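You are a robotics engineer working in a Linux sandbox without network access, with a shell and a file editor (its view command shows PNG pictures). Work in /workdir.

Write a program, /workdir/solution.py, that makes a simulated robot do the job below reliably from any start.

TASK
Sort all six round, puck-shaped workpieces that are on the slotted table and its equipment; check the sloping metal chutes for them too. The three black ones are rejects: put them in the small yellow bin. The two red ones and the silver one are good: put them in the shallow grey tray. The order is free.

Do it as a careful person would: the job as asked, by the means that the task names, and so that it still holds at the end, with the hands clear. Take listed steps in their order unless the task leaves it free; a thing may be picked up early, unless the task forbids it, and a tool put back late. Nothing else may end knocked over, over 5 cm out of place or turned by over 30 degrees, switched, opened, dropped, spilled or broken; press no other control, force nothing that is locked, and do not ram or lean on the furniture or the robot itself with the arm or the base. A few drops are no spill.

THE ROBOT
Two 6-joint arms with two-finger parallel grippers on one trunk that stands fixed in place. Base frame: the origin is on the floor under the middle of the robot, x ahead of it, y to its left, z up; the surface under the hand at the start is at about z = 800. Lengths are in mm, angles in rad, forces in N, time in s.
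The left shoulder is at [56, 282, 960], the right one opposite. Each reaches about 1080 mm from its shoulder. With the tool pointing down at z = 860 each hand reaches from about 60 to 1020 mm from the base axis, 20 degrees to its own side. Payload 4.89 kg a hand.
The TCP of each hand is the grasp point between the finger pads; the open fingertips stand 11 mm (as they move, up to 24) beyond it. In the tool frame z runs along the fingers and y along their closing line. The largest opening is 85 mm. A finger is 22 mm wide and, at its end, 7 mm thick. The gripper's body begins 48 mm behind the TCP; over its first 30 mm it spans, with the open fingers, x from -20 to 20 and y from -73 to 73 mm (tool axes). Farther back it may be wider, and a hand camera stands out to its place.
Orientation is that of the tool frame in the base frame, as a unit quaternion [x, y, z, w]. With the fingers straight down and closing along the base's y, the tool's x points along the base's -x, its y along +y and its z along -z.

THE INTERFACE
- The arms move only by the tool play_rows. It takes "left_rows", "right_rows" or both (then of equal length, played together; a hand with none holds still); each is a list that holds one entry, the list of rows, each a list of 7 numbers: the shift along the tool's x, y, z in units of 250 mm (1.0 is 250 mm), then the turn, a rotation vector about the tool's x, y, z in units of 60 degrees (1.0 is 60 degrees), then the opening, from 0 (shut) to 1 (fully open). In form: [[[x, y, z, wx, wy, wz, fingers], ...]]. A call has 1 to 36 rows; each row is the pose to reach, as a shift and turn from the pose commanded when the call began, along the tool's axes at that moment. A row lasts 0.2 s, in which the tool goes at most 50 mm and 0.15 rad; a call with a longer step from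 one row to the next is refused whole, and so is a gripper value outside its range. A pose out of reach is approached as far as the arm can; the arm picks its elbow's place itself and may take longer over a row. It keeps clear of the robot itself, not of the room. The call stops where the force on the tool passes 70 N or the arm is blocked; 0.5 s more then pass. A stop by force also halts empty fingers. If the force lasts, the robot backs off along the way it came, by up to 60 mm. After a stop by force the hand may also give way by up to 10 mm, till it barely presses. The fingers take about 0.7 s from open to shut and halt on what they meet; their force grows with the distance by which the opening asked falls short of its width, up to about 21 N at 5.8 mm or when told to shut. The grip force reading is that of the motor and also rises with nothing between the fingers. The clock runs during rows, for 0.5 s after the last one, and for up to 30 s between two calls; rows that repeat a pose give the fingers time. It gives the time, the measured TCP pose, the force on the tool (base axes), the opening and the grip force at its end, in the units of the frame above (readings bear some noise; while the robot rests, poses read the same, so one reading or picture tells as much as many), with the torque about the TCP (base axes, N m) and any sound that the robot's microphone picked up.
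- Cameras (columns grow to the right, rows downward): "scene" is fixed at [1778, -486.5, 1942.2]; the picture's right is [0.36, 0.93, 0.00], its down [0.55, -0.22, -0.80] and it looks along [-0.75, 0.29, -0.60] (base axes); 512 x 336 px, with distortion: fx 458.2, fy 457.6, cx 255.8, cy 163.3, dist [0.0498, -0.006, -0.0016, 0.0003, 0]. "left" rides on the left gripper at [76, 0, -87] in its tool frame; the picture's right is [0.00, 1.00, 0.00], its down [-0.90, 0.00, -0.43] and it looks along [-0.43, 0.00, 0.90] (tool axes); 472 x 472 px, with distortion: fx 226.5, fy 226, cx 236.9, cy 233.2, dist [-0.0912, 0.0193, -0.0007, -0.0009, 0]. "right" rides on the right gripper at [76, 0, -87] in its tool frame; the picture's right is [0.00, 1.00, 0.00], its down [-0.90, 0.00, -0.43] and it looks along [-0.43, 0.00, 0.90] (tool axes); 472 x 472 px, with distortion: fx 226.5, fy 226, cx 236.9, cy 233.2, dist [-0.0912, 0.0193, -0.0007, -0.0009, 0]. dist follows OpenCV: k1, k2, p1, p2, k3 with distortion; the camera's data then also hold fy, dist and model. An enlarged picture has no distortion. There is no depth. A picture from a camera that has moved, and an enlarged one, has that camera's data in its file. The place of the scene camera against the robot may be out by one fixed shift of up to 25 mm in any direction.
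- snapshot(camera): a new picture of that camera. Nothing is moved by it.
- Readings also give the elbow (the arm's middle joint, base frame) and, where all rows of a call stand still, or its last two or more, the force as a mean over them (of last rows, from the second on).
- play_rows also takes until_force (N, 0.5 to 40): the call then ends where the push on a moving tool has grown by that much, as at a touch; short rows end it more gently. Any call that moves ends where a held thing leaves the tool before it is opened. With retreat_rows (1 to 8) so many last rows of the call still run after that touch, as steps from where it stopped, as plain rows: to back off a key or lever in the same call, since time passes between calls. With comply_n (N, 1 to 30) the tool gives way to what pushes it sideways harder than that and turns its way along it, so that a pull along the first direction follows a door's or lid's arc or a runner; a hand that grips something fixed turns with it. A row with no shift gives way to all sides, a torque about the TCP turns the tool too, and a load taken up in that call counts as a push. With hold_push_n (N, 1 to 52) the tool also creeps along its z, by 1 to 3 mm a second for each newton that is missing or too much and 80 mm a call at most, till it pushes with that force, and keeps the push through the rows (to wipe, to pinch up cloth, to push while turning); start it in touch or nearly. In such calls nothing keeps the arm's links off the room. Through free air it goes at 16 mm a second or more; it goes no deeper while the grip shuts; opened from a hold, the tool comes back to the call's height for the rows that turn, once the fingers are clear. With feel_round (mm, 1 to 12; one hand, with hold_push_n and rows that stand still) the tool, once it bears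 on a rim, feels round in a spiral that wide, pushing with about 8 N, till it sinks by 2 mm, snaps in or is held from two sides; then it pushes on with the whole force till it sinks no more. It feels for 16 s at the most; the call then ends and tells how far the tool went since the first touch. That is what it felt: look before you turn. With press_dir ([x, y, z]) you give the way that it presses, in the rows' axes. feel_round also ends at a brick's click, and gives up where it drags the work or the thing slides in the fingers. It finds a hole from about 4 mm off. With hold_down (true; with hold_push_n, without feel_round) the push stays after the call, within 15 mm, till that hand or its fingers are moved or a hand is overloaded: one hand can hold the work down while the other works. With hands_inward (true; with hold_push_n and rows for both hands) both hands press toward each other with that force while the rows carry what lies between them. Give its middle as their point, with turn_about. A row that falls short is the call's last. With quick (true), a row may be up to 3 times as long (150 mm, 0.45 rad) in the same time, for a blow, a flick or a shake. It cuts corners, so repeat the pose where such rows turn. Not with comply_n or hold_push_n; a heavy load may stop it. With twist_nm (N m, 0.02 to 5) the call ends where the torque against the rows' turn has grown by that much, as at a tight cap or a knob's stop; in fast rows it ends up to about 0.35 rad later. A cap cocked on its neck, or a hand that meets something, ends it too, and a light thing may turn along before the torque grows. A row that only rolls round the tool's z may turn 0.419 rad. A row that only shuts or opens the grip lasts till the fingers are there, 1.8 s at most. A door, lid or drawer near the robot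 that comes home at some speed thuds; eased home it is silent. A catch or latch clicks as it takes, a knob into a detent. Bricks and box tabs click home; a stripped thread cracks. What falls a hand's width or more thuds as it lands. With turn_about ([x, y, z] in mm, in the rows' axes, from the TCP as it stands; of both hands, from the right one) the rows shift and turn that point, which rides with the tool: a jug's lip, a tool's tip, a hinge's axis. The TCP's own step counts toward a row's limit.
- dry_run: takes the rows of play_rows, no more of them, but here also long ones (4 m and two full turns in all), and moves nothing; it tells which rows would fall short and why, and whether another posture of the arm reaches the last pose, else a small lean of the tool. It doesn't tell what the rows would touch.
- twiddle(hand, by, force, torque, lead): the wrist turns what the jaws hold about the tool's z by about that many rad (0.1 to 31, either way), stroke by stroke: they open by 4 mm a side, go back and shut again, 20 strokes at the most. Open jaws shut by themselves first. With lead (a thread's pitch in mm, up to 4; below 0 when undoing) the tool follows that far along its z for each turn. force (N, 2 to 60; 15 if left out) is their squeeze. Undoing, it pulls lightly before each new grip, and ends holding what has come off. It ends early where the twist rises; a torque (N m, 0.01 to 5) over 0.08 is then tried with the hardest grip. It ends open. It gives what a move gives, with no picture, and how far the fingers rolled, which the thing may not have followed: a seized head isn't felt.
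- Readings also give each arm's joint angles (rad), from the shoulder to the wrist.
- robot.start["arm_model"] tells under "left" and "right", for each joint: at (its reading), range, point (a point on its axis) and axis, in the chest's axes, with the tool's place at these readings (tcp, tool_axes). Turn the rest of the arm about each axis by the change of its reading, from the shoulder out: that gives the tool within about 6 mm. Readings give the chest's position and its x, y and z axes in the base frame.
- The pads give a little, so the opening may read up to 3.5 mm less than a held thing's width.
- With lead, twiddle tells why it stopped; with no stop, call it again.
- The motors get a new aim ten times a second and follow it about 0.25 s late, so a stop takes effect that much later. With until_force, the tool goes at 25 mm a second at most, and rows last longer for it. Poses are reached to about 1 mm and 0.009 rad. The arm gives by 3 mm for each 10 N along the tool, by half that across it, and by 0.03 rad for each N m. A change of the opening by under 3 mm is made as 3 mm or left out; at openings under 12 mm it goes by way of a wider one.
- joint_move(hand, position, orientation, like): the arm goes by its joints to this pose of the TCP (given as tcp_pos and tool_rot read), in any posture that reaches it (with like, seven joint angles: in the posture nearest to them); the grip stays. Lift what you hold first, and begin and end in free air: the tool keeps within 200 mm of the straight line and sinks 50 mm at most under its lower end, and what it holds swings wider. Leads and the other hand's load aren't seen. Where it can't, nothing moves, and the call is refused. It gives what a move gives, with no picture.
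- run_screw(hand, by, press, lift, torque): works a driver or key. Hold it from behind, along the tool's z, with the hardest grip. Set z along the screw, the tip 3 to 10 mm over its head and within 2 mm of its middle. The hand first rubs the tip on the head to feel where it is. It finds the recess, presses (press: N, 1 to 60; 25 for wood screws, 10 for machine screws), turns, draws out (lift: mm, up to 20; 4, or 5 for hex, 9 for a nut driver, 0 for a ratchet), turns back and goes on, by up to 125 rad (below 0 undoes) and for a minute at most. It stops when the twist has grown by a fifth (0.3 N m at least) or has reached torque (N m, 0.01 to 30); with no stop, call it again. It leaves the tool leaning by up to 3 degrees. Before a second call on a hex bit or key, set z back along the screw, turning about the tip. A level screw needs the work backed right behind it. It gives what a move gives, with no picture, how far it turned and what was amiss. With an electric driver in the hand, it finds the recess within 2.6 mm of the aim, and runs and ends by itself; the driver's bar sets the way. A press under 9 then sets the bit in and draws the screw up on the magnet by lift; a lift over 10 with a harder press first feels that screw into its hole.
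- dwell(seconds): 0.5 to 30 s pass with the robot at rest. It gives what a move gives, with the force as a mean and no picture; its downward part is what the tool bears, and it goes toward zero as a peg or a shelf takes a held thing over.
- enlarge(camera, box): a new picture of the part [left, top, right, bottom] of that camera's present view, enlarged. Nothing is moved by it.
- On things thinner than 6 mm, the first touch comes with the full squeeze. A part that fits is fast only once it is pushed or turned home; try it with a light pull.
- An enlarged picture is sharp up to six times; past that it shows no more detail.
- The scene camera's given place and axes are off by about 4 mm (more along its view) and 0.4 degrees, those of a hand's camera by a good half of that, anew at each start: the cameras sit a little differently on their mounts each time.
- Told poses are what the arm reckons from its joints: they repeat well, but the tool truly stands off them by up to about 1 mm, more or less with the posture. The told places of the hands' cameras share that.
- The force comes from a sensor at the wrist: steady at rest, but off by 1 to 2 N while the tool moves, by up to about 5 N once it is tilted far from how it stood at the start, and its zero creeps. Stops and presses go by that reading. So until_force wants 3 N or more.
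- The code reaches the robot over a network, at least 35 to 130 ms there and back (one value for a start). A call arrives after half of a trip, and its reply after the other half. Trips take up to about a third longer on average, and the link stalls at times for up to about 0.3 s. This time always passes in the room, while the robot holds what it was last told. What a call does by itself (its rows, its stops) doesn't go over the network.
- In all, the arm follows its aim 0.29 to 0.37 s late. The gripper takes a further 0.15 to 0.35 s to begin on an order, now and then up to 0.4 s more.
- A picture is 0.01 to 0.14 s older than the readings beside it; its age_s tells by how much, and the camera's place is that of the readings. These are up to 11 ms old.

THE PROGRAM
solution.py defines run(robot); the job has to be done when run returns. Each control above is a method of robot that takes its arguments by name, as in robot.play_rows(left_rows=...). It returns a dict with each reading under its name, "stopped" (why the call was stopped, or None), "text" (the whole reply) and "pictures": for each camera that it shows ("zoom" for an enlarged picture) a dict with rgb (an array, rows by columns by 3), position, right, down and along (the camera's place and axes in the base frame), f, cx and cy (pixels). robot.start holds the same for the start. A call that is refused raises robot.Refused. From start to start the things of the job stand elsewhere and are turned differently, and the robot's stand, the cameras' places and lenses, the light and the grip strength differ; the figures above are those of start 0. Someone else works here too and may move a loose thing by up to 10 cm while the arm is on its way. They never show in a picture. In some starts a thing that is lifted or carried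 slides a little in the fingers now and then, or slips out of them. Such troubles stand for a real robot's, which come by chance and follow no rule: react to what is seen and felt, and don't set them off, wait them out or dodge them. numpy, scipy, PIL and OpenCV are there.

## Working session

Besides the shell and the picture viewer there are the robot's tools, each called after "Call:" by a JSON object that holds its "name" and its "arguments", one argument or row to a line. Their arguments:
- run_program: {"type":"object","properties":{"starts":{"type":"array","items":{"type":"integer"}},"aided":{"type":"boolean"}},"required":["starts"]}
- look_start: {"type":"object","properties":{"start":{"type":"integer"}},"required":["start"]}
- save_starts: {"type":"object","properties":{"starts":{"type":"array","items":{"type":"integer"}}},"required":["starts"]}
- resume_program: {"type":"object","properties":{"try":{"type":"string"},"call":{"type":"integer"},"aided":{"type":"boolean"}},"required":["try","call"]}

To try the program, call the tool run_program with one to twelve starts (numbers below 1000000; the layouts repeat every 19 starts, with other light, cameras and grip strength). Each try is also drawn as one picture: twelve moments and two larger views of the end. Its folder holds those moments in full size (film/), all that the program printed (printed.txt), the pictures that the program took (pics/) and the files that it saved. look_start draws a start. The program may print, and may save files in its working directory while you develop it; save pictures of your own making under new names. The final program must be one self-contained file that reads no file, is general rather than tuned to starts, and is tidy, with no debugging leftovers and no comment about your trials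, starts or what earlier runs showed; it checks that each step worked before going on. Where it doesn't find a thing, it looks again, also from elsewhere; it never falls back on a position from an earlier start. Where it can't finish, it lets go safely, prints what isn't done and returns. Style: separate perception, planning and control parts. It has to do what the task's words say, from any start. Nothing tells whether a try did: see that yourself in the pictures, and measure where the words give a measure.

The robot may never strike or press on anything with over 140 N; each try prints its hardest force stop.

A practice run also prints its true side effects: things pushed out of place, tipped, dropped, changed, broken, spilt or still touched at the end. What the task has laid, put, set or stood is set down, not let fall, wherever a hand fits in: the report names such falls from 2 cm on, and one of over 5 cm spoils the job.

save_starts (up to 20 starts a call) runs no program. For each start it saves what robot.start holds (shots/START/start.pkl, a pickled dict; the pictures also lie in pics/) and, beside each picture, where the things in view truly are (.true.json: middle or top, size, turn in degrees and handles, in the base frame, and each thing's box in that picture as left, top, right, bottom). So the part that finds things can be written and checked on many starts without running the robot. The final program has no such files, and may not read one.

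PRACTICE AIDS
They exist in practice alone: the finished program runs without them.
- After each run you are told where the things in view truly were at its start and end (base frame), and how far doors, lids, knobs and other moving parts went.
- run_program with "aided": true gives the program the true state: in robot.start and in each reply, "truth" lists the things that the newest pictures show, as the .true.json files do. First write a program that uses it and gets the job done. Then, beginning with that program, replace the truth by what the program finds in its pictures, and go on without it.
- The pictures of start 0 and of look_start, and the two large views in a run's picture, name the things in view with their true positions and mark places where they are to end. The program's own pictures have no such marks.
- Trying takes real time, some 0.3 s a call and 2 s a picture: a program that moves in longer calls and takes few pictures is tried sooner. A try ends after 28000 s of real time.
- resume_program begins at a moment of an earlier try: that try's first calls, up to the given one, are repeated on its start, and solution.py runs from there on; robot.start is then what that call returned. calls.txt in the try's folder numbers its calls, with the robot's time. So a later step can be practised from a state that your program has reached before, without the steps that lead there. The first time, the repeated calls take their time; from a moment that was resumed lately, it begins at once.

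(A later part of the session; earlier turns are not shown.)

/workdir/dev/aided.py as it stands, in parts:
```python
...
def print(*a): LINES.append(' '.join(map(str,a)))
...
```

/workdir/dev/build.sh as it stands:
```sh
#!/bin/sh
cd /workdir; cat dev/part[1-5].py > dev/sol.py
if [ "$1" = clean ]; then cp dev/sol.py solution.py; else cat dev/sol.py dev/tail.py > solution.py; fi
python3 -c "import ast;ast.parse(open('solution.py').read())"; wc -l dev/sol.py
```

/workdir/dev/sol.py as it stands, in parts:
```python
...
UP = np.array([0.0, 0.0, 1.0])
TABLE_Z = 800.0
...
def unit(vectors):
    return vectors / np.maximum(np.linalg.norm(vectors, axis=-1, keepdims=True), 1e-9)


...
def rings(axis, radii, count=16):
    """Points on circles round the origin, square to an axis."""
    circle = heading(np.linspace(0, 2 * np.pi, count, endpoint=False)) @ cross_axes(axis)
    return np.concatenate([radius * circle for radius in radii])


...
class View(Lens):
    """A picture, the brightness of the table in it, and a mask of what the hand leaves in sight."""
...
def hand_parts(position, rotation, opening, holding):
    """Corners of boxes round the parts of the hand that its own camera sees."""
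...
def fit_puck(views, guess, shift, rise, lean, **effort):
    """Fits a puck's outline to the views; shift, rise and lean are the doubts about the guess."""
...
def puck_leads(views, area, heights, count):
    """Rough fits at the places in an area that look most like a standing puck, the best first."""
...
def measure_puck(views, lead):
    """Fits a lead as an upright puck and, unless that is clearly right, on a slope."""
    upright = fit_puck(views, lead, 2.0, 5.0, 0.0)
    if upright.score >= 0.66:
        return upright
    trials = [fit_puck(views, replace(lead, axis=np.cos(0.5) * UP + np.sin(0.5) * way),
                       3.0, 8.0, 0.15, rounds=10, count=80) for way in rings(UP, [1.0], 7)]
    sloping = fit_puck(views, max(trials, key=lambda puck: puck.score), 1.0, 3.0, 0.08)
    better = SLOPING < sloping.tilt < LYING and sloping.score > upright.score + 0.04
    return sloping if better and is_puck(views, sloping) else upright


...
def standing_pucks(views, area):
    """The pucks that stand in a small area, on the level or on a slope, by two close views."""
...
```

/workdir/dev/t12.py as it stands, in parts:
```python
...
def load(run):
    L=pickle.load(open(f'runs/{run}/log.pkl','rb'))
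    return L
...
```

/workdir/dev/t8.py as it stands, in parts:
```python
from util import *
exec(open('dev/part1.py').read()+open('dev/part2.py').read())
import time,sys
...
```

```bash
cd /workdir; python3 - <<'E'
def sub(f,a,b):
    s=open(f).read(); assert s.count(a)==1,(f,a,s.count(a)); open(f,'w').write(s.replace(a,b))
sub('dev/part2.py','''    trials = [fit_puck(views, replace(lead, axis=np.cos(0.5) * UP + np.sin(0.5) * way),
                       3.0, 8.0, 0.15, rounds=10, count=80) for way in rings(UP, [1.0], 7)]
''','''    trials = [fit_puck(views, replace(lead, axis=axis), 3.0, 8.0, 0.15, rounds=10, count=80)
              for axis in unit(UP + rings(UP, np.tan([0.5, 0.72]), 7))]
''')
E
sh dev/build.sh; cat > dev/t38.py <<'E'
import pickle,sys,time,numpy as np
sys.path.insert(0,'dev')
from sol import *
def mk(e): return View(e['pic'],e['white'],hand_parts(e['p'],e['R'],e['w'],e['holding']))
P=pickle.load(open('dev/pairs2.pkl','rb'))
for n,c in enumerate(P):
    T=[t for t in c['T'] if 35<t[2]<50 and np.abs(np.array(t[1])-c['place'])[:2].max()<45]
    if not T: continue
    V=[mk(e) for e in c['ents']]; area=c['place'][:2]+np.array([[-48.],[49.]])
    print(n,T[0][1:],'leads',[f'{p.colour[0]}{p.centre.round()}{p.score:.2f}' for p in puck_leads(V,area,TABLE_Z+np.arange(12.,85,12),4)],'->',[f'{p.colour} {p.centre.round()} t{np.degrees(p.tilt):.0f} s{p.score:.2f}' for p in standing_pucks(V,area)])
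E
python3 dev/t38.py
```

```text
1319 dev/sol.py
25 ((419.0, 162.0, 823.0), 41) leads ['r[391. 212. 836.]0.66', 's[422. 152. 814.]0.30', 's[380. 153. 799.]0.17'] -> ['red [395. 220. 818.] t0 s0.74', 'silver [420. 160. 824.] t40 s0.63']
27 ((419.0, 162.0, 822.0), 41) leads ['r[395. 220. 818.]1.07', 's[421. 152. 816.]0.33', 's[378. 152. 815.]0.16', 's[431. 206. 843.]0.11'] -> ['red [395. 220. 818.] t0 s0.74', 'silver [420. 160. 824.] t40 s0.59']
28 ((419.0, 162.0, 822.0), 41) leads ['r[395. 219. 818.]1.07', 's[422. 152. 816.]0.31', 's[378. 160. 815.]0.13'] -> ['red [395. 220. 817.] t0 s0.73', 'silver [420. 160. 823.] t40 s0.63']
29 ((419.0, 162.0, 822.0), 41) leads ['r[391. 211. 836.]0.67', 's[419. 148. 831.]0.26', 's[379. 152. 812.]0.16'] -> ['red [395. 220. 817.] t0 s0.71', 'silver [420. 160. 823.] t40 s0.59']
30 ((419.0, 162.0, 822.0), 41) leads ['r[395. 220. 818.]1.08', 's[422. 152. 819.]0.32', 's[379. 152. 814.]0.19'] -> ['red [395. 220. 818.] t0 s0.77', 'silver [420. 160. 824.] t40 s0.61']
31 ((419.0, 162.0, 822.0), 41) leads ['r[395. 219. 818.]1.06', 's[422. 151. 816.]0.33', 's[377. 141. 843.]0.19'] -> ['red [395. 220. 818.] t0 s0.75', 'silver [420. 160. 824.] t40 s0.60']
32 ((419.0, 162.0, 822.0), 41) leads ['r[391. 212. 836.]0.70', 's[423. 152. 810.]0.34', 's[377. 146. 836.]0.15', 's[426. 109. 813.]0.15'] -> ['red [395. 220. 817.] t0 s0.70', 'silver [421. 160. 822.] t39 s0.63']
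33 ((419.0, 162.0, 822.0), 41) leads ['r[391. 212. 835.]0.66', 's[423. 152. 813.]0.31', 's[378. 151. 816.]0.17'] -> ['red [395. 219. 817.] t0 s0.72', 'silver [421. 160. 822.] t39 s0.63']
34 ((419.0, 162.0, 822.0), 41) leads ['r[395. 220. 817.]1.07', 's[422. 152. 814.]0.33', 's[379. 152. 807.]0.15'] -> ['red [395. 220. 817.] t0 s0.72', 'silver [420. 160. 823.] t40 s0.62']
45 ((305.0, 339.0, 826.0), 41) leads ['s[334. 299. 802.]0.21', 's[305. 349. 824.]0.20', 's[277. 399. 834.]0.08'] -> []
58 ((305.0, 339.0, 826.0), 41) leads ['r[326. 251. 812.]1.01', 's[333. 299. 794.]0.20', 's[265. 307. 906.]0.13', 's[279. 336. 806.]0.09'] -> ['red [326. 251. 812.] t0 s0.68']
61 ((305.0, 339.0, 826.0), 41) leads ['r[326. 251. 812.]1.06', 's[338. 299. 790.]0.20', 's[358. 285. 852.]0.18', 's[382. 299. 796.]0.17'] -> ['red [326. 251. 812.] t0 s0.73']
112 ((305.0, 340.0, 826.0), 37) leads ['s[334. 297. 804.]0.16', 's[314. 280. 872.]0.15'] -> []
114 ((305.0, 340.0, 826.0), 37) leads ['s[305. 349. 821.]0.27', 's[277. 296. 812.]0.17', 's[333. 300. 795.]0.16'] -> ['silver [304. 341. 828.] t39 s0.47']
```

```bash
cd /workdir && cat dev/build.sh && sh dev/build.sh clean && awk 'length>100' dev/sol.py | head; wc -l solution.py; python3 -m pyflakes solution.py 2>&1 | head
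```

```text
#!/bin/sh
cd /workdir; cat dev/part[1-5].py > dev/sol.py
if [ "$1" = clean ]; then cp dev/sol.py solution.py; else cat dev/sol.py dev/tail.py > solution.py; fi
python3 -c "import ast;ast.parse(open('solution.py').read())"; wc -l dev/sol.py
1319 dev/sol.py
    levels, angles = lattice([-2.5, 0.0, 2.5], np.linspace(-0.7, 0.7, 9)).reshape(-1, 2).T[..., None]
1319 solution.py
python3.13: No module named pyflakes
```

```bash
cd /workdir && sed -n 1,480p solution.py
```

```text
"""Sorts six workpieces: black ones into the yellow bin, red and silver ones into the grey tray.

Lengths are in mm and angles in rad, in the robot's base frame.
"""
import heapq
import math
from collections import Counter
from dataclasses import dataclass, field, replace

import cv2
import numpy as np
from scipy import ndimage
from scipy.spatial.transform import Rotation

# ======================================================================================
# The things of the job, and the hand
# ======================================================================================

UP = np.array([0.0, 0.0, 1.0])
TABLE_Z = 800.0
WORK_AREA = np.array([[170.0, -450.0], [1010.0, 750.0]])

PUCK_RADIUS = 20.0
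PUCK_HEIGHT = {"black": 22.0, "red": 25.0, "silver": 25.0}
PUCK_COUNT = {"black": 3, "red": 2, "silver": 1}
SLOPING = 0.25                  # a puck that tilts less than this counts as upright
LYING = 0.9                     # and one that tilts more than this as lying on its side
LYING_Z = TABLE_Z + PUCK_RADIUS + 1

FULL_OPENING = 85.0
FINGER_WIDTH = 22.0
FINGER_THICKNESS = 12.0


def unit(vectors):
    return vectors / np.maximum(np.linalg.norm(vectors, axis=-1, keepdims=True), 1e-9)


def heading(angles):
    return np.stack([np.cos(angles), np.sin(angles)], -1)


def half_turn(angles):
    """Angles of undirected lines, brought between -pi/2 and pi/2."""
    return (angles + np.pi / 2) % np.pi - np.pi / 2


def at_height(points, z):
    points = np.asarray(points, float)[..., :2]
    return np.concatenate([points, (z + np.zeros(points.shape[:-1]))[..., None]], -1)


def lattice(*ticks):
    return np.stack(np.meshgrid(*ticks, indexing="ij"), -1).astype(float)


def cross_axes(axis):
    first = unit(np.cross(axis, [0.6, 0.48, 0.64]))
    return np.array([first, np.cross(axis, first)])


def rings(axis, radii, count=16):
    """Points on circles round the origin, square to an axis."""
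    circle = heading(np.linspace(0, 2 * np.pi, count, endpoint=False)) @ cross_axes(axis)
    return np.concatenate([radius * circle for radius in radii])


def tip_length(opening):
    """How far the fingertips stand beyond the TCP at an opening."""
    return float(np.interp(opening, [0, 20, 40, 60, 85], [24.0, 23.4, 21.2, 17.7, 11.0]))


@dataclass(eq=False)
class Puck:
    colour: str
    centre: np.ndarray
    axis: np.ndarray
    score: float = 0.0
    inverted: bool = False                              # standing on its dimpled face
    failures: int = 0
    barred_yaws: list = field(default_factory=list)     # at which the hand did not get to it
    barred_arms: list = field(default_factory=list)     # that fell short of it or of its goal

    @property
    def height(self):
        return PUCK_HEIGHT[self.colour]

    @property
    def top(self):
        return self.centre + self.axis * self.height / 2

    @property
    def tilt(self):
        return float(np.arccos(min(1.0, abs(self.axis[2]))))

    @property
    def tipped(self):
        return self.inverted or self.tilt > LYING

    @property
    def foot_z(self):
        return (self.centre[2] - self.height / 2 * np.cos(self.tilt)
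                - PUCK_RADIUS * np.sin(self.tilt))

    def distance(self, points):
        """How far points are from the puck, seen from above."""
        reach = PUCK_RADIUS + (3.0 if self.tilt > SLOPING else 0.0)
        return np.linalg.norm(np.asarray(points)[..., :2] - self.centre[:2], axis=-1) - reach

    def overlaps(self, other):
        return np.linalg.norm(self.centre[:2] - other.centre[:2]) < 1.2 * PUCK_RADIUS


@dataclass(eq=False)
class Container:
    name: str
    colours: tuple              # of the pucks that belong in it
    yellow: bool
    half_size: tuple
    rim_z: float
    floor_z: float
    berths: tuple               # the best order of filling: place along and across, finger line
    pose: np.ndarray = None     # x, y and yaw, once it has been found
    checked: bool = False       # whether it has been looked at closely since it was last used

    @property
    def axes(self):
        return heading(self.pose[2] + np.array([0.0, np.pi / 2]))

    def to_local(self, points):
        return (np.asarray(points)[..., :2] - self.pose[:2]) @ self.axes.T

    def to_base(self, local):
        return self.pose[:2] + np.asarray(local) @ self.axes

    def inset(self, points):
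        """How far points are inside the outline; negative outside."""
        return (self.half_size - np.abs(self.to_local(points))).min(-1)

    def holds(self, puck):
        return (self.pose is not None and self.inset(puck.centre) > 10
                and puck.foot_z < self.floor_z + 12)


CONTAINERS = (
    Container("yellow bin", ("black",), True, (60.0, 55.0), TABLE_Z + 40, TABLE_Z + 4,
              ((-14, -24, 0.0), (-14, 24, 0.0), (28, 0, np.pi / 2))),
    Container("grey tray", ("red", "silver"), False, (110.0, 80.0), TABLE_Z + 22, TABLE_Z + 3,
              ((-64, 0, 0.0), (0, 0, 0.0), (64, 0, 0.0))),
)


# ======================================================================================
# Perception: cameras and edges
# ======================================================================================

class Lens:
    """The camera model that comes with a picture."""

    def __init__(self, picture):
        self.eye = np.array(picture["position"], float)
        self.axes = unit(np.array([picture["right"], picture["down"], picture["along"]], float))
        self.focal = np.array([picture["f"], picture.get("fy", picture["f"])])
        self.middle = np.array([picture["cx"], picture["cy"]])
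        self.distortion = list(picture.get("dist", [0.0] * 5))

    def project(self, points):
        local = (np.asarray(points, float) - self.eye) @ self.axes.T
        depth = np.maximum(local[..., 2], 1.0)
        x, y = local[..., 0] / depth, local[..., 1] / depth
        k1, k2, p1, p2, k3 = self.distortion
        r2 = np.minimum(x * x + y * y, 4.0)
        gain = 1 + r2 * (k1 + r2 * (k2 + r2 * k3))
        bent = np.stack([x * gain + 2 * p1 * x * y + p2 * (r2 + 2 * x * x),
                         y * gain + p1 * (r2 + 2 * y * y) + 2 * p2 * x * y], -1)
        return np.clip(self.middle + self.focal * bent, -2e4, 2e4)

    def pixels_per_mm(self, point):
        return self.focal[0] / max((np.asarray(point) - self.eye) @ self.axes[2], 20.0)


class View(Lens):
    """A picture, the brightness of the table in it, and a mask of what the hand leaves in sight."""

    def __init__(self, picture, white=1.0, hand_parts=()):
        super().__init__(picture)
        self.rgb = np.asarray(picture["rgb"], np.float32)
        self.white = white
        self.clear = np.ones(self.rgb.shape[:2], np.float32)
        for corners in hand_parts:
            outline = cv2.convexHull(np.round(self.project(corners)).astype(np.int32))
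            cv2.fillConvexPoly(self.clear, outline, 0.0)
        self._edge_fields = {0: edge_directions(self.rgb) * self.clear[..., None]}

    def sees(self, points):
        return sample(self.clear, self.project(points)) > 0.99

    def colours(self, points):
        """Colours where the points appear, with the table's brightness as 1."""
        return sample(self.rgb, self.project(points)) / self.white

    def edge_field(self, near, blur_mm):
        """Edge directions as doubled-angle vectors, blurred by so much at the given point."""
        blur = round(2 * blur_mm * self.pixels_per_mm(near)) / 2
        if blur not in self._edge_fields:
            self._edge_fields[blur] = cv2.GaussianBlur(self._edge_fields[0], (0, 0), blur)
        return self._edge_fields[blur]

    def edginess(self, points, blur_mm=0.0):
        """How much of an edge, of any direction, there is where the points appear."""
        edges = self.edge_field(points.reshape(-1, 3).mean(0), blur_mm)
        return np.linalg.norm(sample(edges, self.project(points)), axis=-1)

    def edge_support(self, points, tangents, blur_mm=0.0):
        """How well edges run along the tangents where the points appear, from -1 to 1."""
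        pixels = self.project(points)
        along = unit(self.project(points + tangents) - pixels)
        edges = sample(self.edge_field(points.reshape(-1, 3).mean(0), blur_mm), pixels)
        return (edges[..., 0] * (along[..., 1] ** 2 - along[..., 0] ** 2)
                - edges[..., 1] * 2 * along[..., 0] * along[..., 1])


def sample(image, pixels):
    """Values of an image at any array of pixels; zero outside it."""
    flat = pixels.reshape(-1, 2).astype(np.float32)
    padded = np.pad(flat, ((0, -len(flat) % 256), (0, 0))).reshape(-1, 256, 2)
    values = cv2.remap(image, padded, None, cv2.INTER_LINEAR).reshape((-1,) + image.shape[2:])
    return values[:len(flat)].reshape(pixels.shape[:-1] + image.shape[2:])


def edge_directions(rgb):
    """Thinned edges, weighed against the picture's own grain rather than by contrast."""
    smooth = cv2.GaussianBlur(np.log(rgb + 60.0), (0, 0), 1.0)
    gx = cv2.Sobel(smooth, cv2.CV_32F, 1, 0) / 8
    gy = cv2.Sobel(smooth, cv2.CV_32F, 0, 1) / 8
    power = (gx * gx + gy * gy).mean(2)
    grain = max(0.006 ** 2, 12 * float(np.percentile(power, 30)))
    ridge = power / (cv2.dilate(power, np.ones((3, 3), np.uint8)) + 1e-12)
    doubled = np.stack([(gx * gx - gy * gy).mean(2), (2 * gx * gy).mean(2)], -1)
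    return doubled * (ridge / (power + grain))[..., None]


def ramp(values, low, high):
    return np.clip((values - low) / (high - low), 0.0, 1.0)


def redness(colours):
    return ramp((colours[..., 0] - colours[..., 1:].max(-1)) / (colours.sum(-1) + 0.15), 0.12, 0.28)


def yellowness(colours):
    return ramp((colours[..., :2].min(-1) - colours[..., 2]) / (colours.sum(-1) + 0.15), 0.12, 0.22)


def darkness(colours):
    return ramp(colours.max(-1), 0.48, 0.28)


def maximise(score, start, spread, rounds=14, count=240):
    """Cross-entropy search; score(poses, blur_mm) sharpens as the search narrows."""
    rng = np.random.default_rng(0)
    mean, cover = np.array(start, float), np.diag(np.square(spread))
    for blur_mm in np.r_[np.geomspace(2.0, 0.4, rounds - 4), np.zeros(4)]:
        poses = rng.multivariate_normal(mean, cover, count, method="eigh")
        poses[0] = mean
        best = poses[np.argsort(-score(poses, blur_mm))[:count // 10]]
        cover = 0.7 * (best - mean).T @ (best - mean) / len(best) + 0.3 * cover
        mean = best.mean(0)
    return mean, float(score(mean[None], 0.0)[0])


def best_peaks(score, grid, usable, count):
    """The best local maxima of score(points) over the usable points of a lattice."""
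    if not usable.any():
        return []
    values = np.full(usable.shape, -np.inf)
    batches = np.array_split(grid[usable], usable.sum() // 2000 + 1)
    values[usable] = np.concatenate([score(batch) for batch in batches])
    peaks = usable & (values == ndimage.maximum_filter(values, 5))
    return grid[peaks][np.argsort(-values[peaks])[:count]]


def hand_parts(position, rotation, opening, holding):
    """Corners of boxes round the parts of the hand that its own camera sees."""
    tip, gap = tip_length(opening), opening / 2
    boxes = [lattice([-22, 22], [-75, 75], [-70, -44])]
    for side in (1, -1):
        boxes.append(lattice([-13, 13], [side * (gap - 2), side * (gap + 14)], [tip - 42, tip + 2]))
        boxes.append(lattice([-20, 20], [side * (gap - 14), side * (gap + 30)], [-50, tip - 38]))
    if holding:
        boxes.append(lattice([-23, 23], [-21, 21], [0, tip + 15]))
    return [position + box.reshape(-1, 3) @ rotation.T for box in boxes]


def mount_error(view, position, rotation, opening):
    """By how much the camera's told place is off, in tool axes, judged by the finger pads."""
    tip, points, tangents = tip_length(opening), [], []
    for side in (1, -1):
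        for x, y in ((-11.0, opening / 2), (11.0, opening / 2 + 1.2)):
            points += [[x, side * y, z] for z in np.linspace(tip - 32, tip - 4, 10)]
            tangents += [[0.0, 0.0, 1.0]] * 10
        points += [[x, side * opening / 2, tip] for x in np.linspace(-8, 8, 10)]
        tangents += [[1.0, 0.0, 0.0]] * 10

    def support(shifts, blur_mm):
        pads = position + (np.array(points) + shifts[:, None]) @ rotation.T
        return view.edge_support(pads, np.array(tangents) @ rotation.T, blur_mm).mean(1)

    shift, score = maximise(support, np.zeros(3), [2.5, 2.0, 3.5])
    bevel = np.array([0.6, 0.0, -1.0])
    return shift - bevel if score > 0.35 else np.zeros(3)


# ======================================================================================
# Perception: pucks
# ======================================================================================

def puck_outline(centres, axes, colour, eye, count):
    """Points, tangents and weights along two rims, then two flanks, of pucks in many poses."""
    half, radius = PUCK_HEIGHT[colour] / 2 - 0.7, PUCK_RADIUS - 0.3     # midway on the chamfer
    wall_weight = 0.4                                                   # the wall mirrors things
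    centres, axes = centres[:, None], axes[:, None]
    sight = eye - centres
    rise = (sight * axes).sum(-1, keepdims=True)
    toward = unit(sight - rise * axes + [1e-3, 1e-3, 0.0])
    across = np.cross(axes, toward)
    reach = np.maximum((sight * toward).sum(-1, keepdims=True), 1e-3)
    angles = np.linspace(0, 2 * np.pi, count, endpoint=False)[:, None]
    radial = np.cos(angles) * toward + np.sin(angles) * across
    tangent = np.cos(angles) * across - np.sin(angles) * toward
    wall_seen = (reach * np.cos(angles) > PUCK_RADIUS)[..., 0]
    cosine = np.minimum(PUCK_RADIUS / reach, 1.0)
    levels = np.linspace(-0.85, 0.85, count // 6)[:, None]
    wall_length = np.linalg.norm(np.cross(unit(sight), axes), axis=-1) * (cosine[..., 0] < 1)
    flank_weight = np.square(wall_length).repeat(len(levels), 1)
    rims, flanks = [], []
    for side in (1, -1):
        face_seen = (side * rise > half)[..., 0]
        weight = np.where(face_seen, 1.0, wall_weight * wall_seen)
        rims.append((centres + side * half * axes + radius * radial, tangent, weight))
        flank = cosine * toward + side * np.sqrt(1 - cosine ** 2) * across
        line = centres + PUCK_RADIUS * flank + levels * half * axes
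        flanks.append((line, np.broadcast_to(axes, line.shape), flank_weight))
    return [np.concatenate(part, 1) for part in zip(*rims, *flanks)]


def outline_score(views, centres, axes, colour, blur_mm=0.0, count=48):
    """How well the pictures' edges bear out pucks in many trial poses.

    Any two slots of the table would pass for the rims of a lying puck, so its flanks must show too.
    """
    whole = flanks = 0.0
    for view in views:
        points, tangents, weights = puck_outline(centres, axes, colour, view.eye, count)
        support = view.edge_support(points, tangents, blur_mm)
        whole += (support * weights).sum(1) / weights.sum(1)
        flanks += support[:, 2 * count:].mean(1)
    lying = np.abs(axes[:, 2]) < np.cos(LYING)
    return np.where(lying, np.minimum(whole, flanks), whole) / len(views)


def contrast(views, centres):
    """How far faces stand out as red or black against what is round them, from 0 to 1."""
    face = centres[:, None] + rings(UP, [9, 14], 10) + 11 * UP
    around = centres[:, None] + rings(UP, [33])
    total = 0.0
    for view in views:
        inside, outside = view.colours(face), view.colours(around)
        red, dark = (tint(inside).mean(1) - tint(outside).mean(1) for tint in (redness, darkness))
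        total += np.maximum(np.maximum(red, dark), 0)
    return total / len(views)


def surface_score(views, centres):
    """Rewards a plain face round a dimple, and one that stands out."""
    face = centres[:, None] + rings(UP, [9, 14], 10) + 11 * UP
    dimple = centres[:, None] + rings(UP, [2, 4], 5) + 11 * UP
    marks = [0.6 * np.minimum(view.edginess(dimple).mean(1), 0.25)
             - 0.8 * view.edginess(face).mean(1) for view in views]
    return np.mean(marks, 0) + 0.3 * contrast(views, centres)


def wall_score(views, centres, axes):
    """Rewards the wall of a lying puck: it stands out, or its lights and shades run lengthwise."""
    levels, angles = lattice([-2.5, 0.0, 2.5], np.linspace(-0.7, 0.7, 9)).reshape(-1, 2).T[..., None]
    lengthwise = axes[:, None]
    radial = np.cos(angles) * UP + np.sin(angles) * np.cross(lengthwise, UP)
    wall = centres[:, None] + levels * lengthwise + PUCK_RADIUS * radial
    sheen = np.mean([view.edge_support(wall, lengthwise).mean(1) for view in views], 0)
    return np.maximum(sheen, 0.5 * contrast(views, centres))


def fit_puck(views, guess, shift, rise, lean, **effort):
    """Fits a puck's outline to the views; shift, rise and lean are the doubts about the guess."""
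    sight = unit(np.mean([view.eye for view in views], 0) - guess.centre)
    moves = np.array([[1.0, 0.0, 0.0], [0.0, 1.0, 0.0], sight / max(sight[2], 0.3)])
    leans = cross_axes(guess.axis) * [1.0, 1.0, 0.3 if guess.tilt > LYING else 1.0]

    def placed(poses):
        return guess.centre + poses[:, :3] @ moves, unit(guess.axis + poses[:, 3:] @ leans)

    def support(poses, blur_mm):
        return outline_score(views, *placed(poses), guess.colour, blur_mm)

    pose, score = maximise(support, np.zeros(5), [shift, shift, rise, lean, lean], **effort)
    (centre,), (axis,) = placed(pose[None])
    return replace(guess, centre=centre, axis=axis if axis[2] >= 0 else -axis, score=score)


def puck_colour(views, puck):
    """Silver mirrors its surroundings and may look dark, but its central dimple always glints."""
    spot = puck.top if puck.tilt < LYING else puck.centre + 0.8 * PUCK_RADIUS * UP
    colours = [view.colours(spot + rings(UP, range(1, 9), 24)) for view in views]
    if np.mean([redness(seen) for seen in colours]) > 0.5:
        return "red"
    shade, glint = np.max([np.percentile(seen.max(-1), [50, 97]) for seen in colours], 0)
    return "silver" if shade > 0.3 and glint > 0.57 else "black"


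def distinct(pucks):
    """The pucks in order of their scores, without those that overlap a better one."""
    kept = []
    for puck in sorted(pucks, key=lambda puck: -puck.score):
        if not any(puck.overlaps(other) for other in kept):
            kept.append(puck)
    return kept


def in_line(view, lead, puck):
    """Whether a lead is at the same place in a view as a puck, whatever their heights."""
    apart = np.linalg.norm(view.project(lead.centre) - view.project(puck.centre))
    return apart < 1.2 * PUCK_RADIUS * view.pixels_per_mm(puck.centre)


def in_sight(views, centres):
    return np.all([view.sees(centres + corner) for view in views
                   for corner in 11 * UP + rings(UP, [15], 4)], 0)


def puck_leads(views, area, heights, count):
    """Rough fits at the places in an area that look most like a standing puck, the best first."""
    def likeness(centres):
        axes = np.broadcast_to(UP, centres.shape)
        outline = outline_score(views, centres, axes, "silver", 2.0, 24)
        return outline + surface_score(views, centres)

    grid = lattice(*(np.arange(low, high, 4.0) for low, high in np.transpose(area)), heights)
    leads = []
    for centre in best_peaks(likeness, grid, in_sight(views, grid), count):
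        lead = Puck("silver", centre, UP)
        lead.colour = puck_colour(views, lead)
        lead = fit_puck(views, lead, 2.5, 5.0, 0.0, rounds=9, count=60)
        lead.score += surface_score(views, lead.centre[None])[0]
        leads.append(lead)
    return distinct(leads)


def lying_pucks(views, area, count):
    """The pucks that lie on their sides in an area, among so many likely places."""
    def placed(poses):
        return at_height(poses, LYING_Z), at_height(heading(poses[..., 2]), 0.0)

    def likeness(poses):
        centres, axes = placed(poses)
        outline = outline_score(views, centres, axes, "silver", 2.0, 24)
        return outline + 0.5 * wall_score(views, centres, axes)

    grid = lattice(*(np.arange(low, high, 5.0) for low, high in np.transpose(area)),
                   np.radians(np.arange(0, 180, 18)))
    pucks = []
    for pose in best_peaks(likeness, grid, in_sight(views, placed(grid)[0]), count):
        puck = Puck("silver", *placed(pose))
        for shift, lean in ((2.5, 0.12), (1.0, 0.05)):
            puck.colour = puck_colour(views, puck)
            puck = fit_puck(views, puck, shift, 2.0, lean, rounds=12, count=120)
        puck.centre = at_height(puck.centre, LYING_Z)
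        if is_puck(views, puck):
            pucks.append(puck)
    return distinct(pucks)
```

```bash
cd /workdir && sed -n 480,900p solution.py
```

```text
def measure_puck(views, lead):
    """Fits a lead as an upright puck and, unless that is clearly right, on a slope."""
    upright = fit_puck(views, lead, 2.0, 5.0, 0.0)
    if upright.score >= 0.66:
        return upright
    trials = [fit_puck(views, replace(lead, axis=axis), 3.0, 8.0, 0.15, rounds=10, count=80)
              for axis in unit(UP + rings(UP, np.tan([0.5, 0.72]), 7))]
    sloping = fit_puck(views, max(trials, key=lambda puck: puck.score), 1.0, 3.0, 0.08)
    better = SLOPING < sloping.tilt < LYING and sloping.score > upright.score + 0.04
    return sloping if better and is_puck(views, sloping) else upright


def has_plain_face(views, puck):
    """Unlike a pallet's pocket, a puck shows no circles between its dimple and its edge."""
    spokes = rings(puck.axis, range(8, 17), 24).reshape(-1, 24, 3)
    points, tangents = puck.top + spokes, unit(np.cross(puck.axis, spokes))
    return np.mean([view.edge_support(points, tangents).mean(1).max() for view in views]) < 0.25


def has_dimple(views, puck):
    """Whether a small ring stands out more in the middle of the upper face than off the middle."""
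    ticks = np.arange(-1.5, 1.6, 0.5)
    shifts = lattice(ticks, ticks).reshape(-1, 1, 2) @ cross_axes(puck.axis)
    places = puck.top + np.vstack([np.zeros(3), rings(puck.axis, [11.5], 6)])
    points = places[:, None, None] + shifts + rings(puck.axis, [2.3, 3.6, 4.9], 48)
    power = 0.0
    for view in views:
        arcs = view.colours(points).reshape(len(places), len(shifts), 3, 6, -1).mean(-1)
        power += np.square(np.diff(arcs, 2, axis=2)).mean((2, 3)).max(1)
    return power[0] > 2.3 * np.median(power[1:])


def is_puck(views, puck, least_score=0.41):
    """Whether a fit has a puck's outline, colour and face, at a height where one can rest."""
    if puck.score < least_score or puck_colour(views, puck) != puck.colour:
        return False
    if puck.tilt > LYING:
        return wall_score(views, puck.centre[None], puck.axis[None])[0] > 0.2
    return -7 < puck.foot_z - TABLE_Z < 130 and has_plain_face(views, puck)


def standing_pucks(views, area):
    """The pucks that stand in a small area, on the level or on a slope, by two close views."""
    leads = puck_leads(views, area, TABLE_Z + np.arange(12.0, 85.0, 12.0), 4)
    pucks = []
    for lead in [lead for lead in leads[:3] if lead.score > 0.25]:
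        puck = measure_puck(views, lead)
        if puck_colour(views, puck) != puck.colour:
            puck = fit_puck(views, replace(puck, colour=puck_colour(views, puck)), 1.0, 2.0, 0.0)
        if is_puck(views, puck):
            pucks.append(puck)
    return distinct(pucks)


def sight_puck(view, puck):
    """A known puck's present centre in one close view; None if it is no longer there."""
    shifts = np.arange(-8.0, 9.0)
    centres = puck.centre + lattice(shifts, shifts, [-2.5, 0.0, 2.5]).reshape(-1, 3)
    axes = np.broadcast_to(puck.axis, centres.shape)
    best = centres[np.argmax(outline_score([view], centres, axes, puck.colour, 0.6))]
    seen = fit_puck([view], replace(puck, centre=best), 1.0, 0.0, 0.0, rounds=8, count=80)
    return at_height(seen.centre, puck.centre[2]) if is_puck([view], seen, 0.33) else None
# ======================================================================================
# Perception: containers and the open table
# ======================================================================================

def posed(poses, local, z):
    """Points given in a container's axes, for many trial poses of it."""
    along, across = heading(poses[:, 2:]), heading(poses[:, 2:] + np.pi / 2)
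    return at_height(poses[:, None, :2] + local[:, :1] * along + local[:, 1:] * across, z)


def rim_support(view, container, poses, blur_mm=0.0, count=24):
    """Edge support along the outer and inner rim for many trial poses, and what is in sight."""
    run = np.linspace(-0.85, 0.85, count)
    outline = np.concatenate([np.c_[run, np.full(count, side)] for side in (1, -1)])
    outline = np.r_[outline, outline[:, ::-1]]
    local = outline * (container.half_size - np.resize([0.0, 2.5], len(outline))[:, None])
    points = posed(poses, local, container.rim_z)
    tangents = posed(poses, local + np.repeat(np.eye(2), 2 * count, 0), container.rim_z) - points
    return view.edge_support(points, tangents, blur_mm), view.sees(points)


def floor_score(view, container, poses):
    """How far the inside is yellow, or else plain and without the table's slots."""
    local = lattice([-0.7, -0.35, 0.0, 0.35, 0.7], np.linspace(-0.7, 0.7, 7)).reshape(-1, 2)
    points = posed(poses, local * container.half_size, container.floor_z + 10)
    yellow = yellowness(view.colours(points))
    fitting = yellow if container.yellow else 1 - yellow - 3 * view.edginess(points, 3.0)
    return (view.sees(points) * fitting).mean(1)


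def fit_container(view, container, pose):
    """The pose near a rough one that fits the rim best."""
    def support(poses, blur_mm):
        return rim_support(view, container, poses, 1.5 * blur_mm)[0].mean(1)

    return maximise(support, pose, [3.5, 3.5, 0.05], rounds=12, count=160)[0]


def is_container(view, container, pose):
    """Whether a view shows all four walls and the floor of a container at a pose."""
    sides = rim_support(view, container, pose[None])[0].reshape(4, -1).mean(1)
    floor = floor_score(view, container, pose[None])[0]
    return sides.mean() > 0.42 and sides.min() > 0.2 and floor > 0.3


def find_container(view, container):
    """The pose of a container that is in view as a whole, or None."""
    def likeness(poses, blur_mm=4.0, count=8):
        edges, _ = rim_support(view, container, poses, blur_mm, count)
        return edges.mean(1) + 0.3 * floor_score(view, container, poses)

    ticks = [np.arange(low, high, 10.0) for low, high in WORK_AREA.T]
    grid = lattice(*ticks, np.radians(np.arange(-90, 90, 9)))
    middles = at_height(grid[:, :, :1], container.floor_z)
    usable = np.broadcast_to(view.sees(middles), grid.shape[:-1])
    poses = [fit_container(view, container, rough + [0.0, 0.0, turn])
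             for rough in best_peaks(likeness, grid, usable, 3) for turn in (0, np.pi / 2)]
    best = max(poses, key=lambda pose: likeness(pose[None], 0.0, 24)[0], default=None)
    return best if poses and is_container(view, container, best) else None


def container_in_place(view, container):
    """Whether all walls of the container that are in sight stand where they are expected."""
    shifts = np.linspace(-3.0, 3.0, 7)
    poses = container.pose + lattice(shifts, shifts, [0.0]).reshape(-1, 3)
    edges, seen = (values.reshape(len(poses), 4, -1).sum(-1)
                   for values in rim_support(view, container, poses))
    return bool(np.all((seen.min(0) < 8) | np.any(edges > 0.3 * seen, 0)))


class TableMap:
    """Where the bare slotted table has been seen, as against equipment and what is unknown."""

    STEP = 2.0

    def __init__(self):
        ticks = [np.arange(low, high, self.STEP) for low, high in WORK_AREA.T]
        self.points = at_height(lattice(*ticks), TABLE_Z)
        self.bare = np.zeros(self.points.shape[:2], np.uint8)
        self._room = np.zeros(self.bare.shape)

    def add(self, view):
        """The table shows as bright strips between its slots; wider blanks are something else."""
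        value = view.colours(self.points).max(-1) * view.sees(self.points)
        strips = (value > 0.45) & (value > 0.72 * cv2.dilate(value, self._square(18)))
        strips = cv2.morphologyEx(strips.astype(np.uint8), cv2.MORPH_OPEN, self._square(26))
        strips -= cv2.morphologyEx(strips, cv2.MORPH_OPEN, self._square(58))
        self.bare |= cv2.morphologyEx(strips, cv2.MORPH_CLOSE, self._square(26))
        wide = cv2.morphologyEx(self.bare, cv2.MORPH_OPEN, self._square(62))
        wide = np.pad(wide[1:-1, 1:-1], 1)
        distance = ndimage.distance_transform_edt
        self._room = self.STEP * (distance(wide) - distance(1 - wide))

    def room(self, points):
        """How far points are inside the bare table; negative outside it."""
        cells = np.round((np.asarray(points)[..., :2] - WORK_AREA[0]) / self.STEP).astype(int)
        cells = np.clip(cells, 0, np.array(self.bare.shape) - 1)
        return self._room[cells[..., 0], cells[..., 1]]

    def _square(self, size):
        return np.ones((int(size / self.STEP),) * 2, np.uint8)


# ======================================================================================
# Planning
# ======================================================================================

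GRASP_OPENING = 54.0
RELEASE_OPENING = 47.0
MAX_YAW = np.radians(88)        # keeps the wrist from winding up
CARRY_Z = TABLE_Z + 52          # a carried puck's underside: clear of things, yet never high up
SAG = 27.0                      # room for a puck that slides down in the fingers
HAND_LENGTH = 242.0             # from the wrist to the TCP
MIN_SPAN = 260.0                # nearer to its base than this, a low wrist meets the robot's body
EQUIPMENT_X = 500.0             # beyond this, a low forearm may meet tall things
SHOULDER_Z = 960.0
ARM_BASES = {"left": (60.0, 420.0), "right": (60.0, -420.0)}
OTHER_SHOULDERS = {"left": (149.0, -314.0), "right": (141.0, 308.0)}    # of the parked arm


def tool_rotation(yaw, axis=UP):
    """Fingers pointing down along an axis; at yaw 0 they close along the base's y."""
    hinge = np.cross(UP, axis)
    lean = Rotation.from_rotvec(unit(hinge) * np.arcsin(np.linalg.norm(hinge)))
    return (lean * Rotation.from_euler("z", yaw)).as_matrix() @ np.diag([-1.0, 1.0, -1.0])


@dataclass
class Grasp:
    yaw: float
    axis: np.ndarray            # the way from which the hand comes
    stand_off: float            # from the puck's centre to the TCP
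    hang: float                 # from the TCP to the held puck's underside
    aside: np.ndarray           # from the puck's centre to between the fingers

    @property
    def rotation(self):
        return tool_rotation(self.yaw, self.axis)

    def position(self, puck, above=0.0):
        return puck.centre + self.aside + (self.stand_off + above) * self.axis


def span(side, places):
    return np.linalg.norm(np.asarray(places)[..., :2] - ARM_BASES[side], axis=-1)


def within_reach(side, places, axis=UP):
    """Places for a hand along an axis, shifted so that the arm is neither stretched nor folded."""
    links, wrist_ahead, wrist_aside = 805.0, 100.0, 133.0
    wrists = places + HAND_LENGTH * axis - at_height(ARM_BASES[side], SHOULDER_Z)
    reach = np.hypot(np.sqrt(links ** 2 - wrists[..., 2] ** 2) + wrist_ahead, wrist_aside)
    spans = np.linalg.norm(wrists[..., :2], axis=-1)
    excess = spans - np.clip(spans, MIN_SPAN, reach)
    return places - excess[..., None] * unit(at_height(wrists, 0.0))


def eased_axis(side, centre, axis):
    """The way from which to come to a puck, leant a little if that brings the wrist into reach."""
    stand_off = 55.0
    place = centre + stand_off * axis
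    shift = np.clip(within_reach(side, place, axis) - place, -60.0, 60.0)
    return unit(axis + shift / (stand_off + HAND_LENGTH))


def strain(side, places):
    """By how much places are too far out for an arm, too close in, or near the other shoulder."""
    own = span(side, places)
    other = np.linalg.norm(np.asarray(places)[..., :2] - OTHER_SHOULDERS[side], axis=-1)
    return np.abs(own - np.clip(own, MIN_SPAN, 870.0)) + np.maximum(260.0 - other, 0.0)


def plan_side(places, barred=()):
    """Which arm reaches some places best; it is the first of them that counts most."""
    def cost(side):
        strains = strain(side, places)
        return (0.1 * span(side, places).max() + strains.max() + 0.5 * strains[0]
                + 150 * barred.count(side))

    places = [place[:2] for place in places]
    return min(ARM_BASES, key=cost)


def finger_points(centres, lines, opening):
    """Points round the two fingertips, seen from above, for fingers closing along given lines."""
    inner, outer = opening / 2, opening / 2 + FINGER_THICKNESS
    local = lattice([-outer, -inner, inner, outer], np.array([-0.5, 0, 0.5]) * FINGER_WIDTH)
    along, across = local.reshape(-1, 2).T[..., None]
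    lines = lines[..., None]
    return centres[..., None, :2] + along * heading(lines) + across * heading(lines + np.pi / 2)


def clearance(points, origin, pucks, containers):
    """How far points are from pucks and from walls, which they face from the side of origin."""
    gaps = [np.full(points.shape[:-1], 1e3)] + [puck.distance(points) for puck in pucks]
    for container in containers:
        inset = container.inset(points)
        gaps.append(inset - 3.0 if container.inset(origin) > 0 else -inset)
    return np.min(gaps, 0)


def plan_grasp(side, puck, others, containers, table):
    """The grasp that leaves the fingers most room. On a slope, rails flank the puck."""
    shifts = [0.0, -6.0, 6.0] if puck.tipped else [0.0]
    yaws, shifts = lattice(np.linspace(-MAX_YAW, MAX_YAW, 45), shifts).reshape(-1, 2).T
    lines, asides = yaws + np.pi / 2, shifts[:, None] * heading(yaws)
    centre = puck.centre[:2]
    fingers = finger_points(centre + asides, lines, GRASP_OPENING)
    gap = clearance(fingers, centre, others, containers).min(-1)
    room = np.min([table.room(centre + reach * heading(lines)) for reach in (45, -45)], 0)
    camera_room = table.room(centre - 76 * heading(yaws))
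    cost = (4 * np.maximum(3 - gap, 0) - np.minimum(gap, 25) - 0.3 * np.minimum(room, 0)
            - 0.02 * camera_room + 3 * np.abs(yaws) + 1.5 * np.abs(shifts))
    for barred in puck.barred_yaws:
        cost += 80 * ramp(np.abs(half_turn(yaws - barred)), 1.0, 0.0)
    off_slope = np.abs(half_turn(lines - np.arctan2(puck.axis[1], puck.axis[0])))
    tip = tip_length(2 * PUCK_RADIUS)
    if puck.tilt > LYING:
        cost += 400 * np.minimum(off_slope + 0.05, np.pi / 2 - off_slope)
        axis, stand_off, depth = UP, tip - 8, puck.centre[2] - puck.foot_z
    else:
        cost += 50 * off_slope * (puck.tilt > SLOPING)
        axis, stand_off, depth = puck.axis, tip + 8 - puck.height / 2, puck.height / 2
    best = np.argmin(cost)
    return Grasp(yaws[best], eased_axis(side, puck.centre, axis), stand_off, stand_off + depth,
                 at_height(asides[best], 0.0))


def plan_berth(side, container, contents):
    """Where to set a puck down in a container, and at which yaw, clear of walls and pucks."""
    ticks = [np.arange(20 - half, half - 19, 2.0) for half in container.half_size]
    local = lattice(*ticks, np.radians(np.arange(0, 180, 15))).reshape(-1, 3)
    spots, lines = container.to_base(local[:, :2]), local[:, 2] + container.pose[2]
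    fingers = finger_points(spots, lines, RELEASE_OPENING)
    gap = np.minimum(clearance(fingers, container.pose, contents, [container]).min(-1),
                     clearance(spots, container.pose, contents, [container]) - PUCK_RADIUS)
    detour = np.min([np.linalg.norm(local[:, :2] - berth[:2], axis=1) + 10 * rank
                     + 40 * np.abs(half_turn(local[:, 2] - berth[2]))
                     for rank, berth in enumerate(container.berths)], 0)
    cramp = np.maximum(MIN_SPAN - span(side, spots), 0.0)
    best = np.argmin(0.01 * detour + 0.5 * cramp - np.minimum(gap, 6.0))
    return spots[best], np.clip(half_turn(lines[best] - np.pi / 2), -MAX_YAW, MAX_YAW)


def free_room(spots, pucks, containers, table, margin=0.0):
    """How far spots are from all that is on the table, with a margin round the containers."""
    return np.min([table.room(spots)] + [puck.distance(spots) for puck in pucks]
                  + [-container.inset(spots) - margin for container in containers], 0)


def plan_rest(near, pucks, containers, table):
    """A spot of bare table that both arms reach, well away from containers that may have moved."""
    spots = table.points[::5, ::5, :2].reshape(-1, 2)
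    room = free_room(spots, pucks, containers, table, 90.0)
    cost = np.linalg.norm(spots - near[:2], axis=1) - 30 * np.minimum(room, 55)
    return spots[np.argmin(cost + 30 * sum(strain(side, spots) for side in ARM_BASES))]


def plan_turn(side, puck, others, containers, table):
    """A spot, a yaw and a lean of the hand at which a puck, once let go, tips onto its next side.

    The hand leans away from its camera, so the face that looks toward the camera comes up.
    """
    trials = lattice(*(np.arange(low, high, 20.0) for low, high in WORK_AREA.T),
                     np.linspace(-1.2, 1.2, 9)).reshape(-1, 3)
    spots, yaws = trials[:, :2], trials[:, 2]
    cost = 0.05 * np.linalg.norm(spots - puck.centre[:2], axis=1)
    for reach, width, weight in ((0, 70, 3.0), (80, 75, 2.0), (160, 60, 1.0), (240, 60, 0.5)):
        places = spots + reach * heading(yaws)
        room = free_room(places, others, containers, table)
        cost += weight * np.maximum(width - room, 0) + 2 * strain(side, places)
        cost += np.maximum(places[:, 0] - EQUIPMENT_X, 0)
    best = np.argmin(cost)
    lean = np.radians(57 if puck.tilt > LYING else 75)
    return spots[best], yaws[best], at_height(np.sin(lean) * heading(yaws[best]), np.cos(lean))


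def plan_route(side, start, goal, pucks, containers, table):
    """A way that keeps over bare table, where nothing is hit and a slipping puck lands well."""
    spots = table.points[::5, ::5, :2]
    room = free_room(spots, pucks, [box for box in containers if box.inset(goal) < 0], table)
    cost = 1 + 6 * ramp(room, 70, 0) ** 2 + 12 * ramp(room, 0, -30)
    for container in containers:
        if container.inset(goal) > 0:
            cost[container.inset(spots) > -10] = 1.0
    cost += 0.4 * strain(side, spots)
    first, last = (np.unravel_index(np.argmin(np.linalg.norm(spots - end[:2], axis=-1)), cost.shape)
                   for end in (start, goal))
    came_from, queue = {}, [(0.0, first, first)]
    while last not in came_from:
        spent, cell, parent = heapq.heappop(queue)
        if cell in came_from:
            continue
        came_from[cell] = parent
        for row in range(max(cell[0] - 1, 0), min(cell[0] + 2, cost.shape[0])):
            for column in range(max(cell[1] - 1, 0), min(cell[1] + 2, cost.shape[1])):
                if (row, column) not in came_from:
                    step = cost[row, column] * math.dist((row, column), cell)
                    heapq.heappush(queue, (spent + step, (row, column), cell))
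    cells = [last]
    while cells[-1] != first:
        cells.append(came_from[cells[-1]])
    route = np.array([start[:2]] + [spots[cell] for cell in cells[-2:0:-1]] + [goal[:2]])
    route[1:-1] = ndimage.uniform_filter1d(route, 5, axis=0, mode="nearest")[1:-1]
    return route


def plan_heights(route, containers):
    """How high a carried puck's underside is along a route: higher where it crosses a rim."""
    raises = [(box.rim_z + SAG - CARRY_Z) * ramp(box.inset(route), -110, -60) for box in containers]
    return CARRY_Z + np.max(raises + [np.zeros(len(route))], 0)


# ======================================================================================
# Control
# ======================================================================================

LOOK_Z = TABLE_Z + 300          # the hands travel and look from here, above all equipment
PARKING = {"left": (450.0, 540.0), "right": (300.0, -450.0)}


def in_free_air(places):
    """Places at the looking height, kept off the trunk and the tall post right of the chutes."""
    x = np.clip(places[..., 0], 280.0, 870.0)
    y = np.maximum(places[..., 1], np.interp(x, [400.0, 520.0], [-450.0, -200.0]))
    return at_height(np.stack([x, y], -1), LOOK_Z)


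class Arm:
    """One arm with its gripper, moved by poses in the base frame."""

    def __init__(self, robot, side):
        self.robot, self.side = robot, side
        self.opening = FULL_OPENING
        self.held_width = None
        self.stopped = False
        self._read(robot.start)
        self.camera = HandCamera(robot, self)

    @property
    def holding(self):
        return self.held_width is not None

    def move(self, way, rotation=None, step=45.0, until_force=None):
        """Moves the TCP through one or more points, turning evenly. True if it arrives."""
        points = np.vstack([self.position, way])
        run = np.r_[0.0, np.cumsum(np.linalg.norm(np.diff(points, axis=0), axis=1))]
        start = Rotation.from_matrix(self.rotation)
        end = start if rotation is None else Rotation.from_matrix(rotation)
        turn = (start.inv() * end).as_rotvec()
        count = int(np.ceil(max(1.0, run[-1] / step, np.linalg.norm(turn) / 0.13)))
        shares = np.r_[np.arange(1, count + 1) / count, [] if until_force else [1.0, 1.0]]
        positions = np.transpose([np.interp(shares * run[-1], run, along) for along in points.T])
        rotations = start * Rotation.from_rotvec(shares[:, None] * turn)
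        for first in range(0, len(shares), 36):
            part = slice(first, first + 36)
            turns = Rotation.from_matrix(self.rotation).inv() * rotations[part]
```

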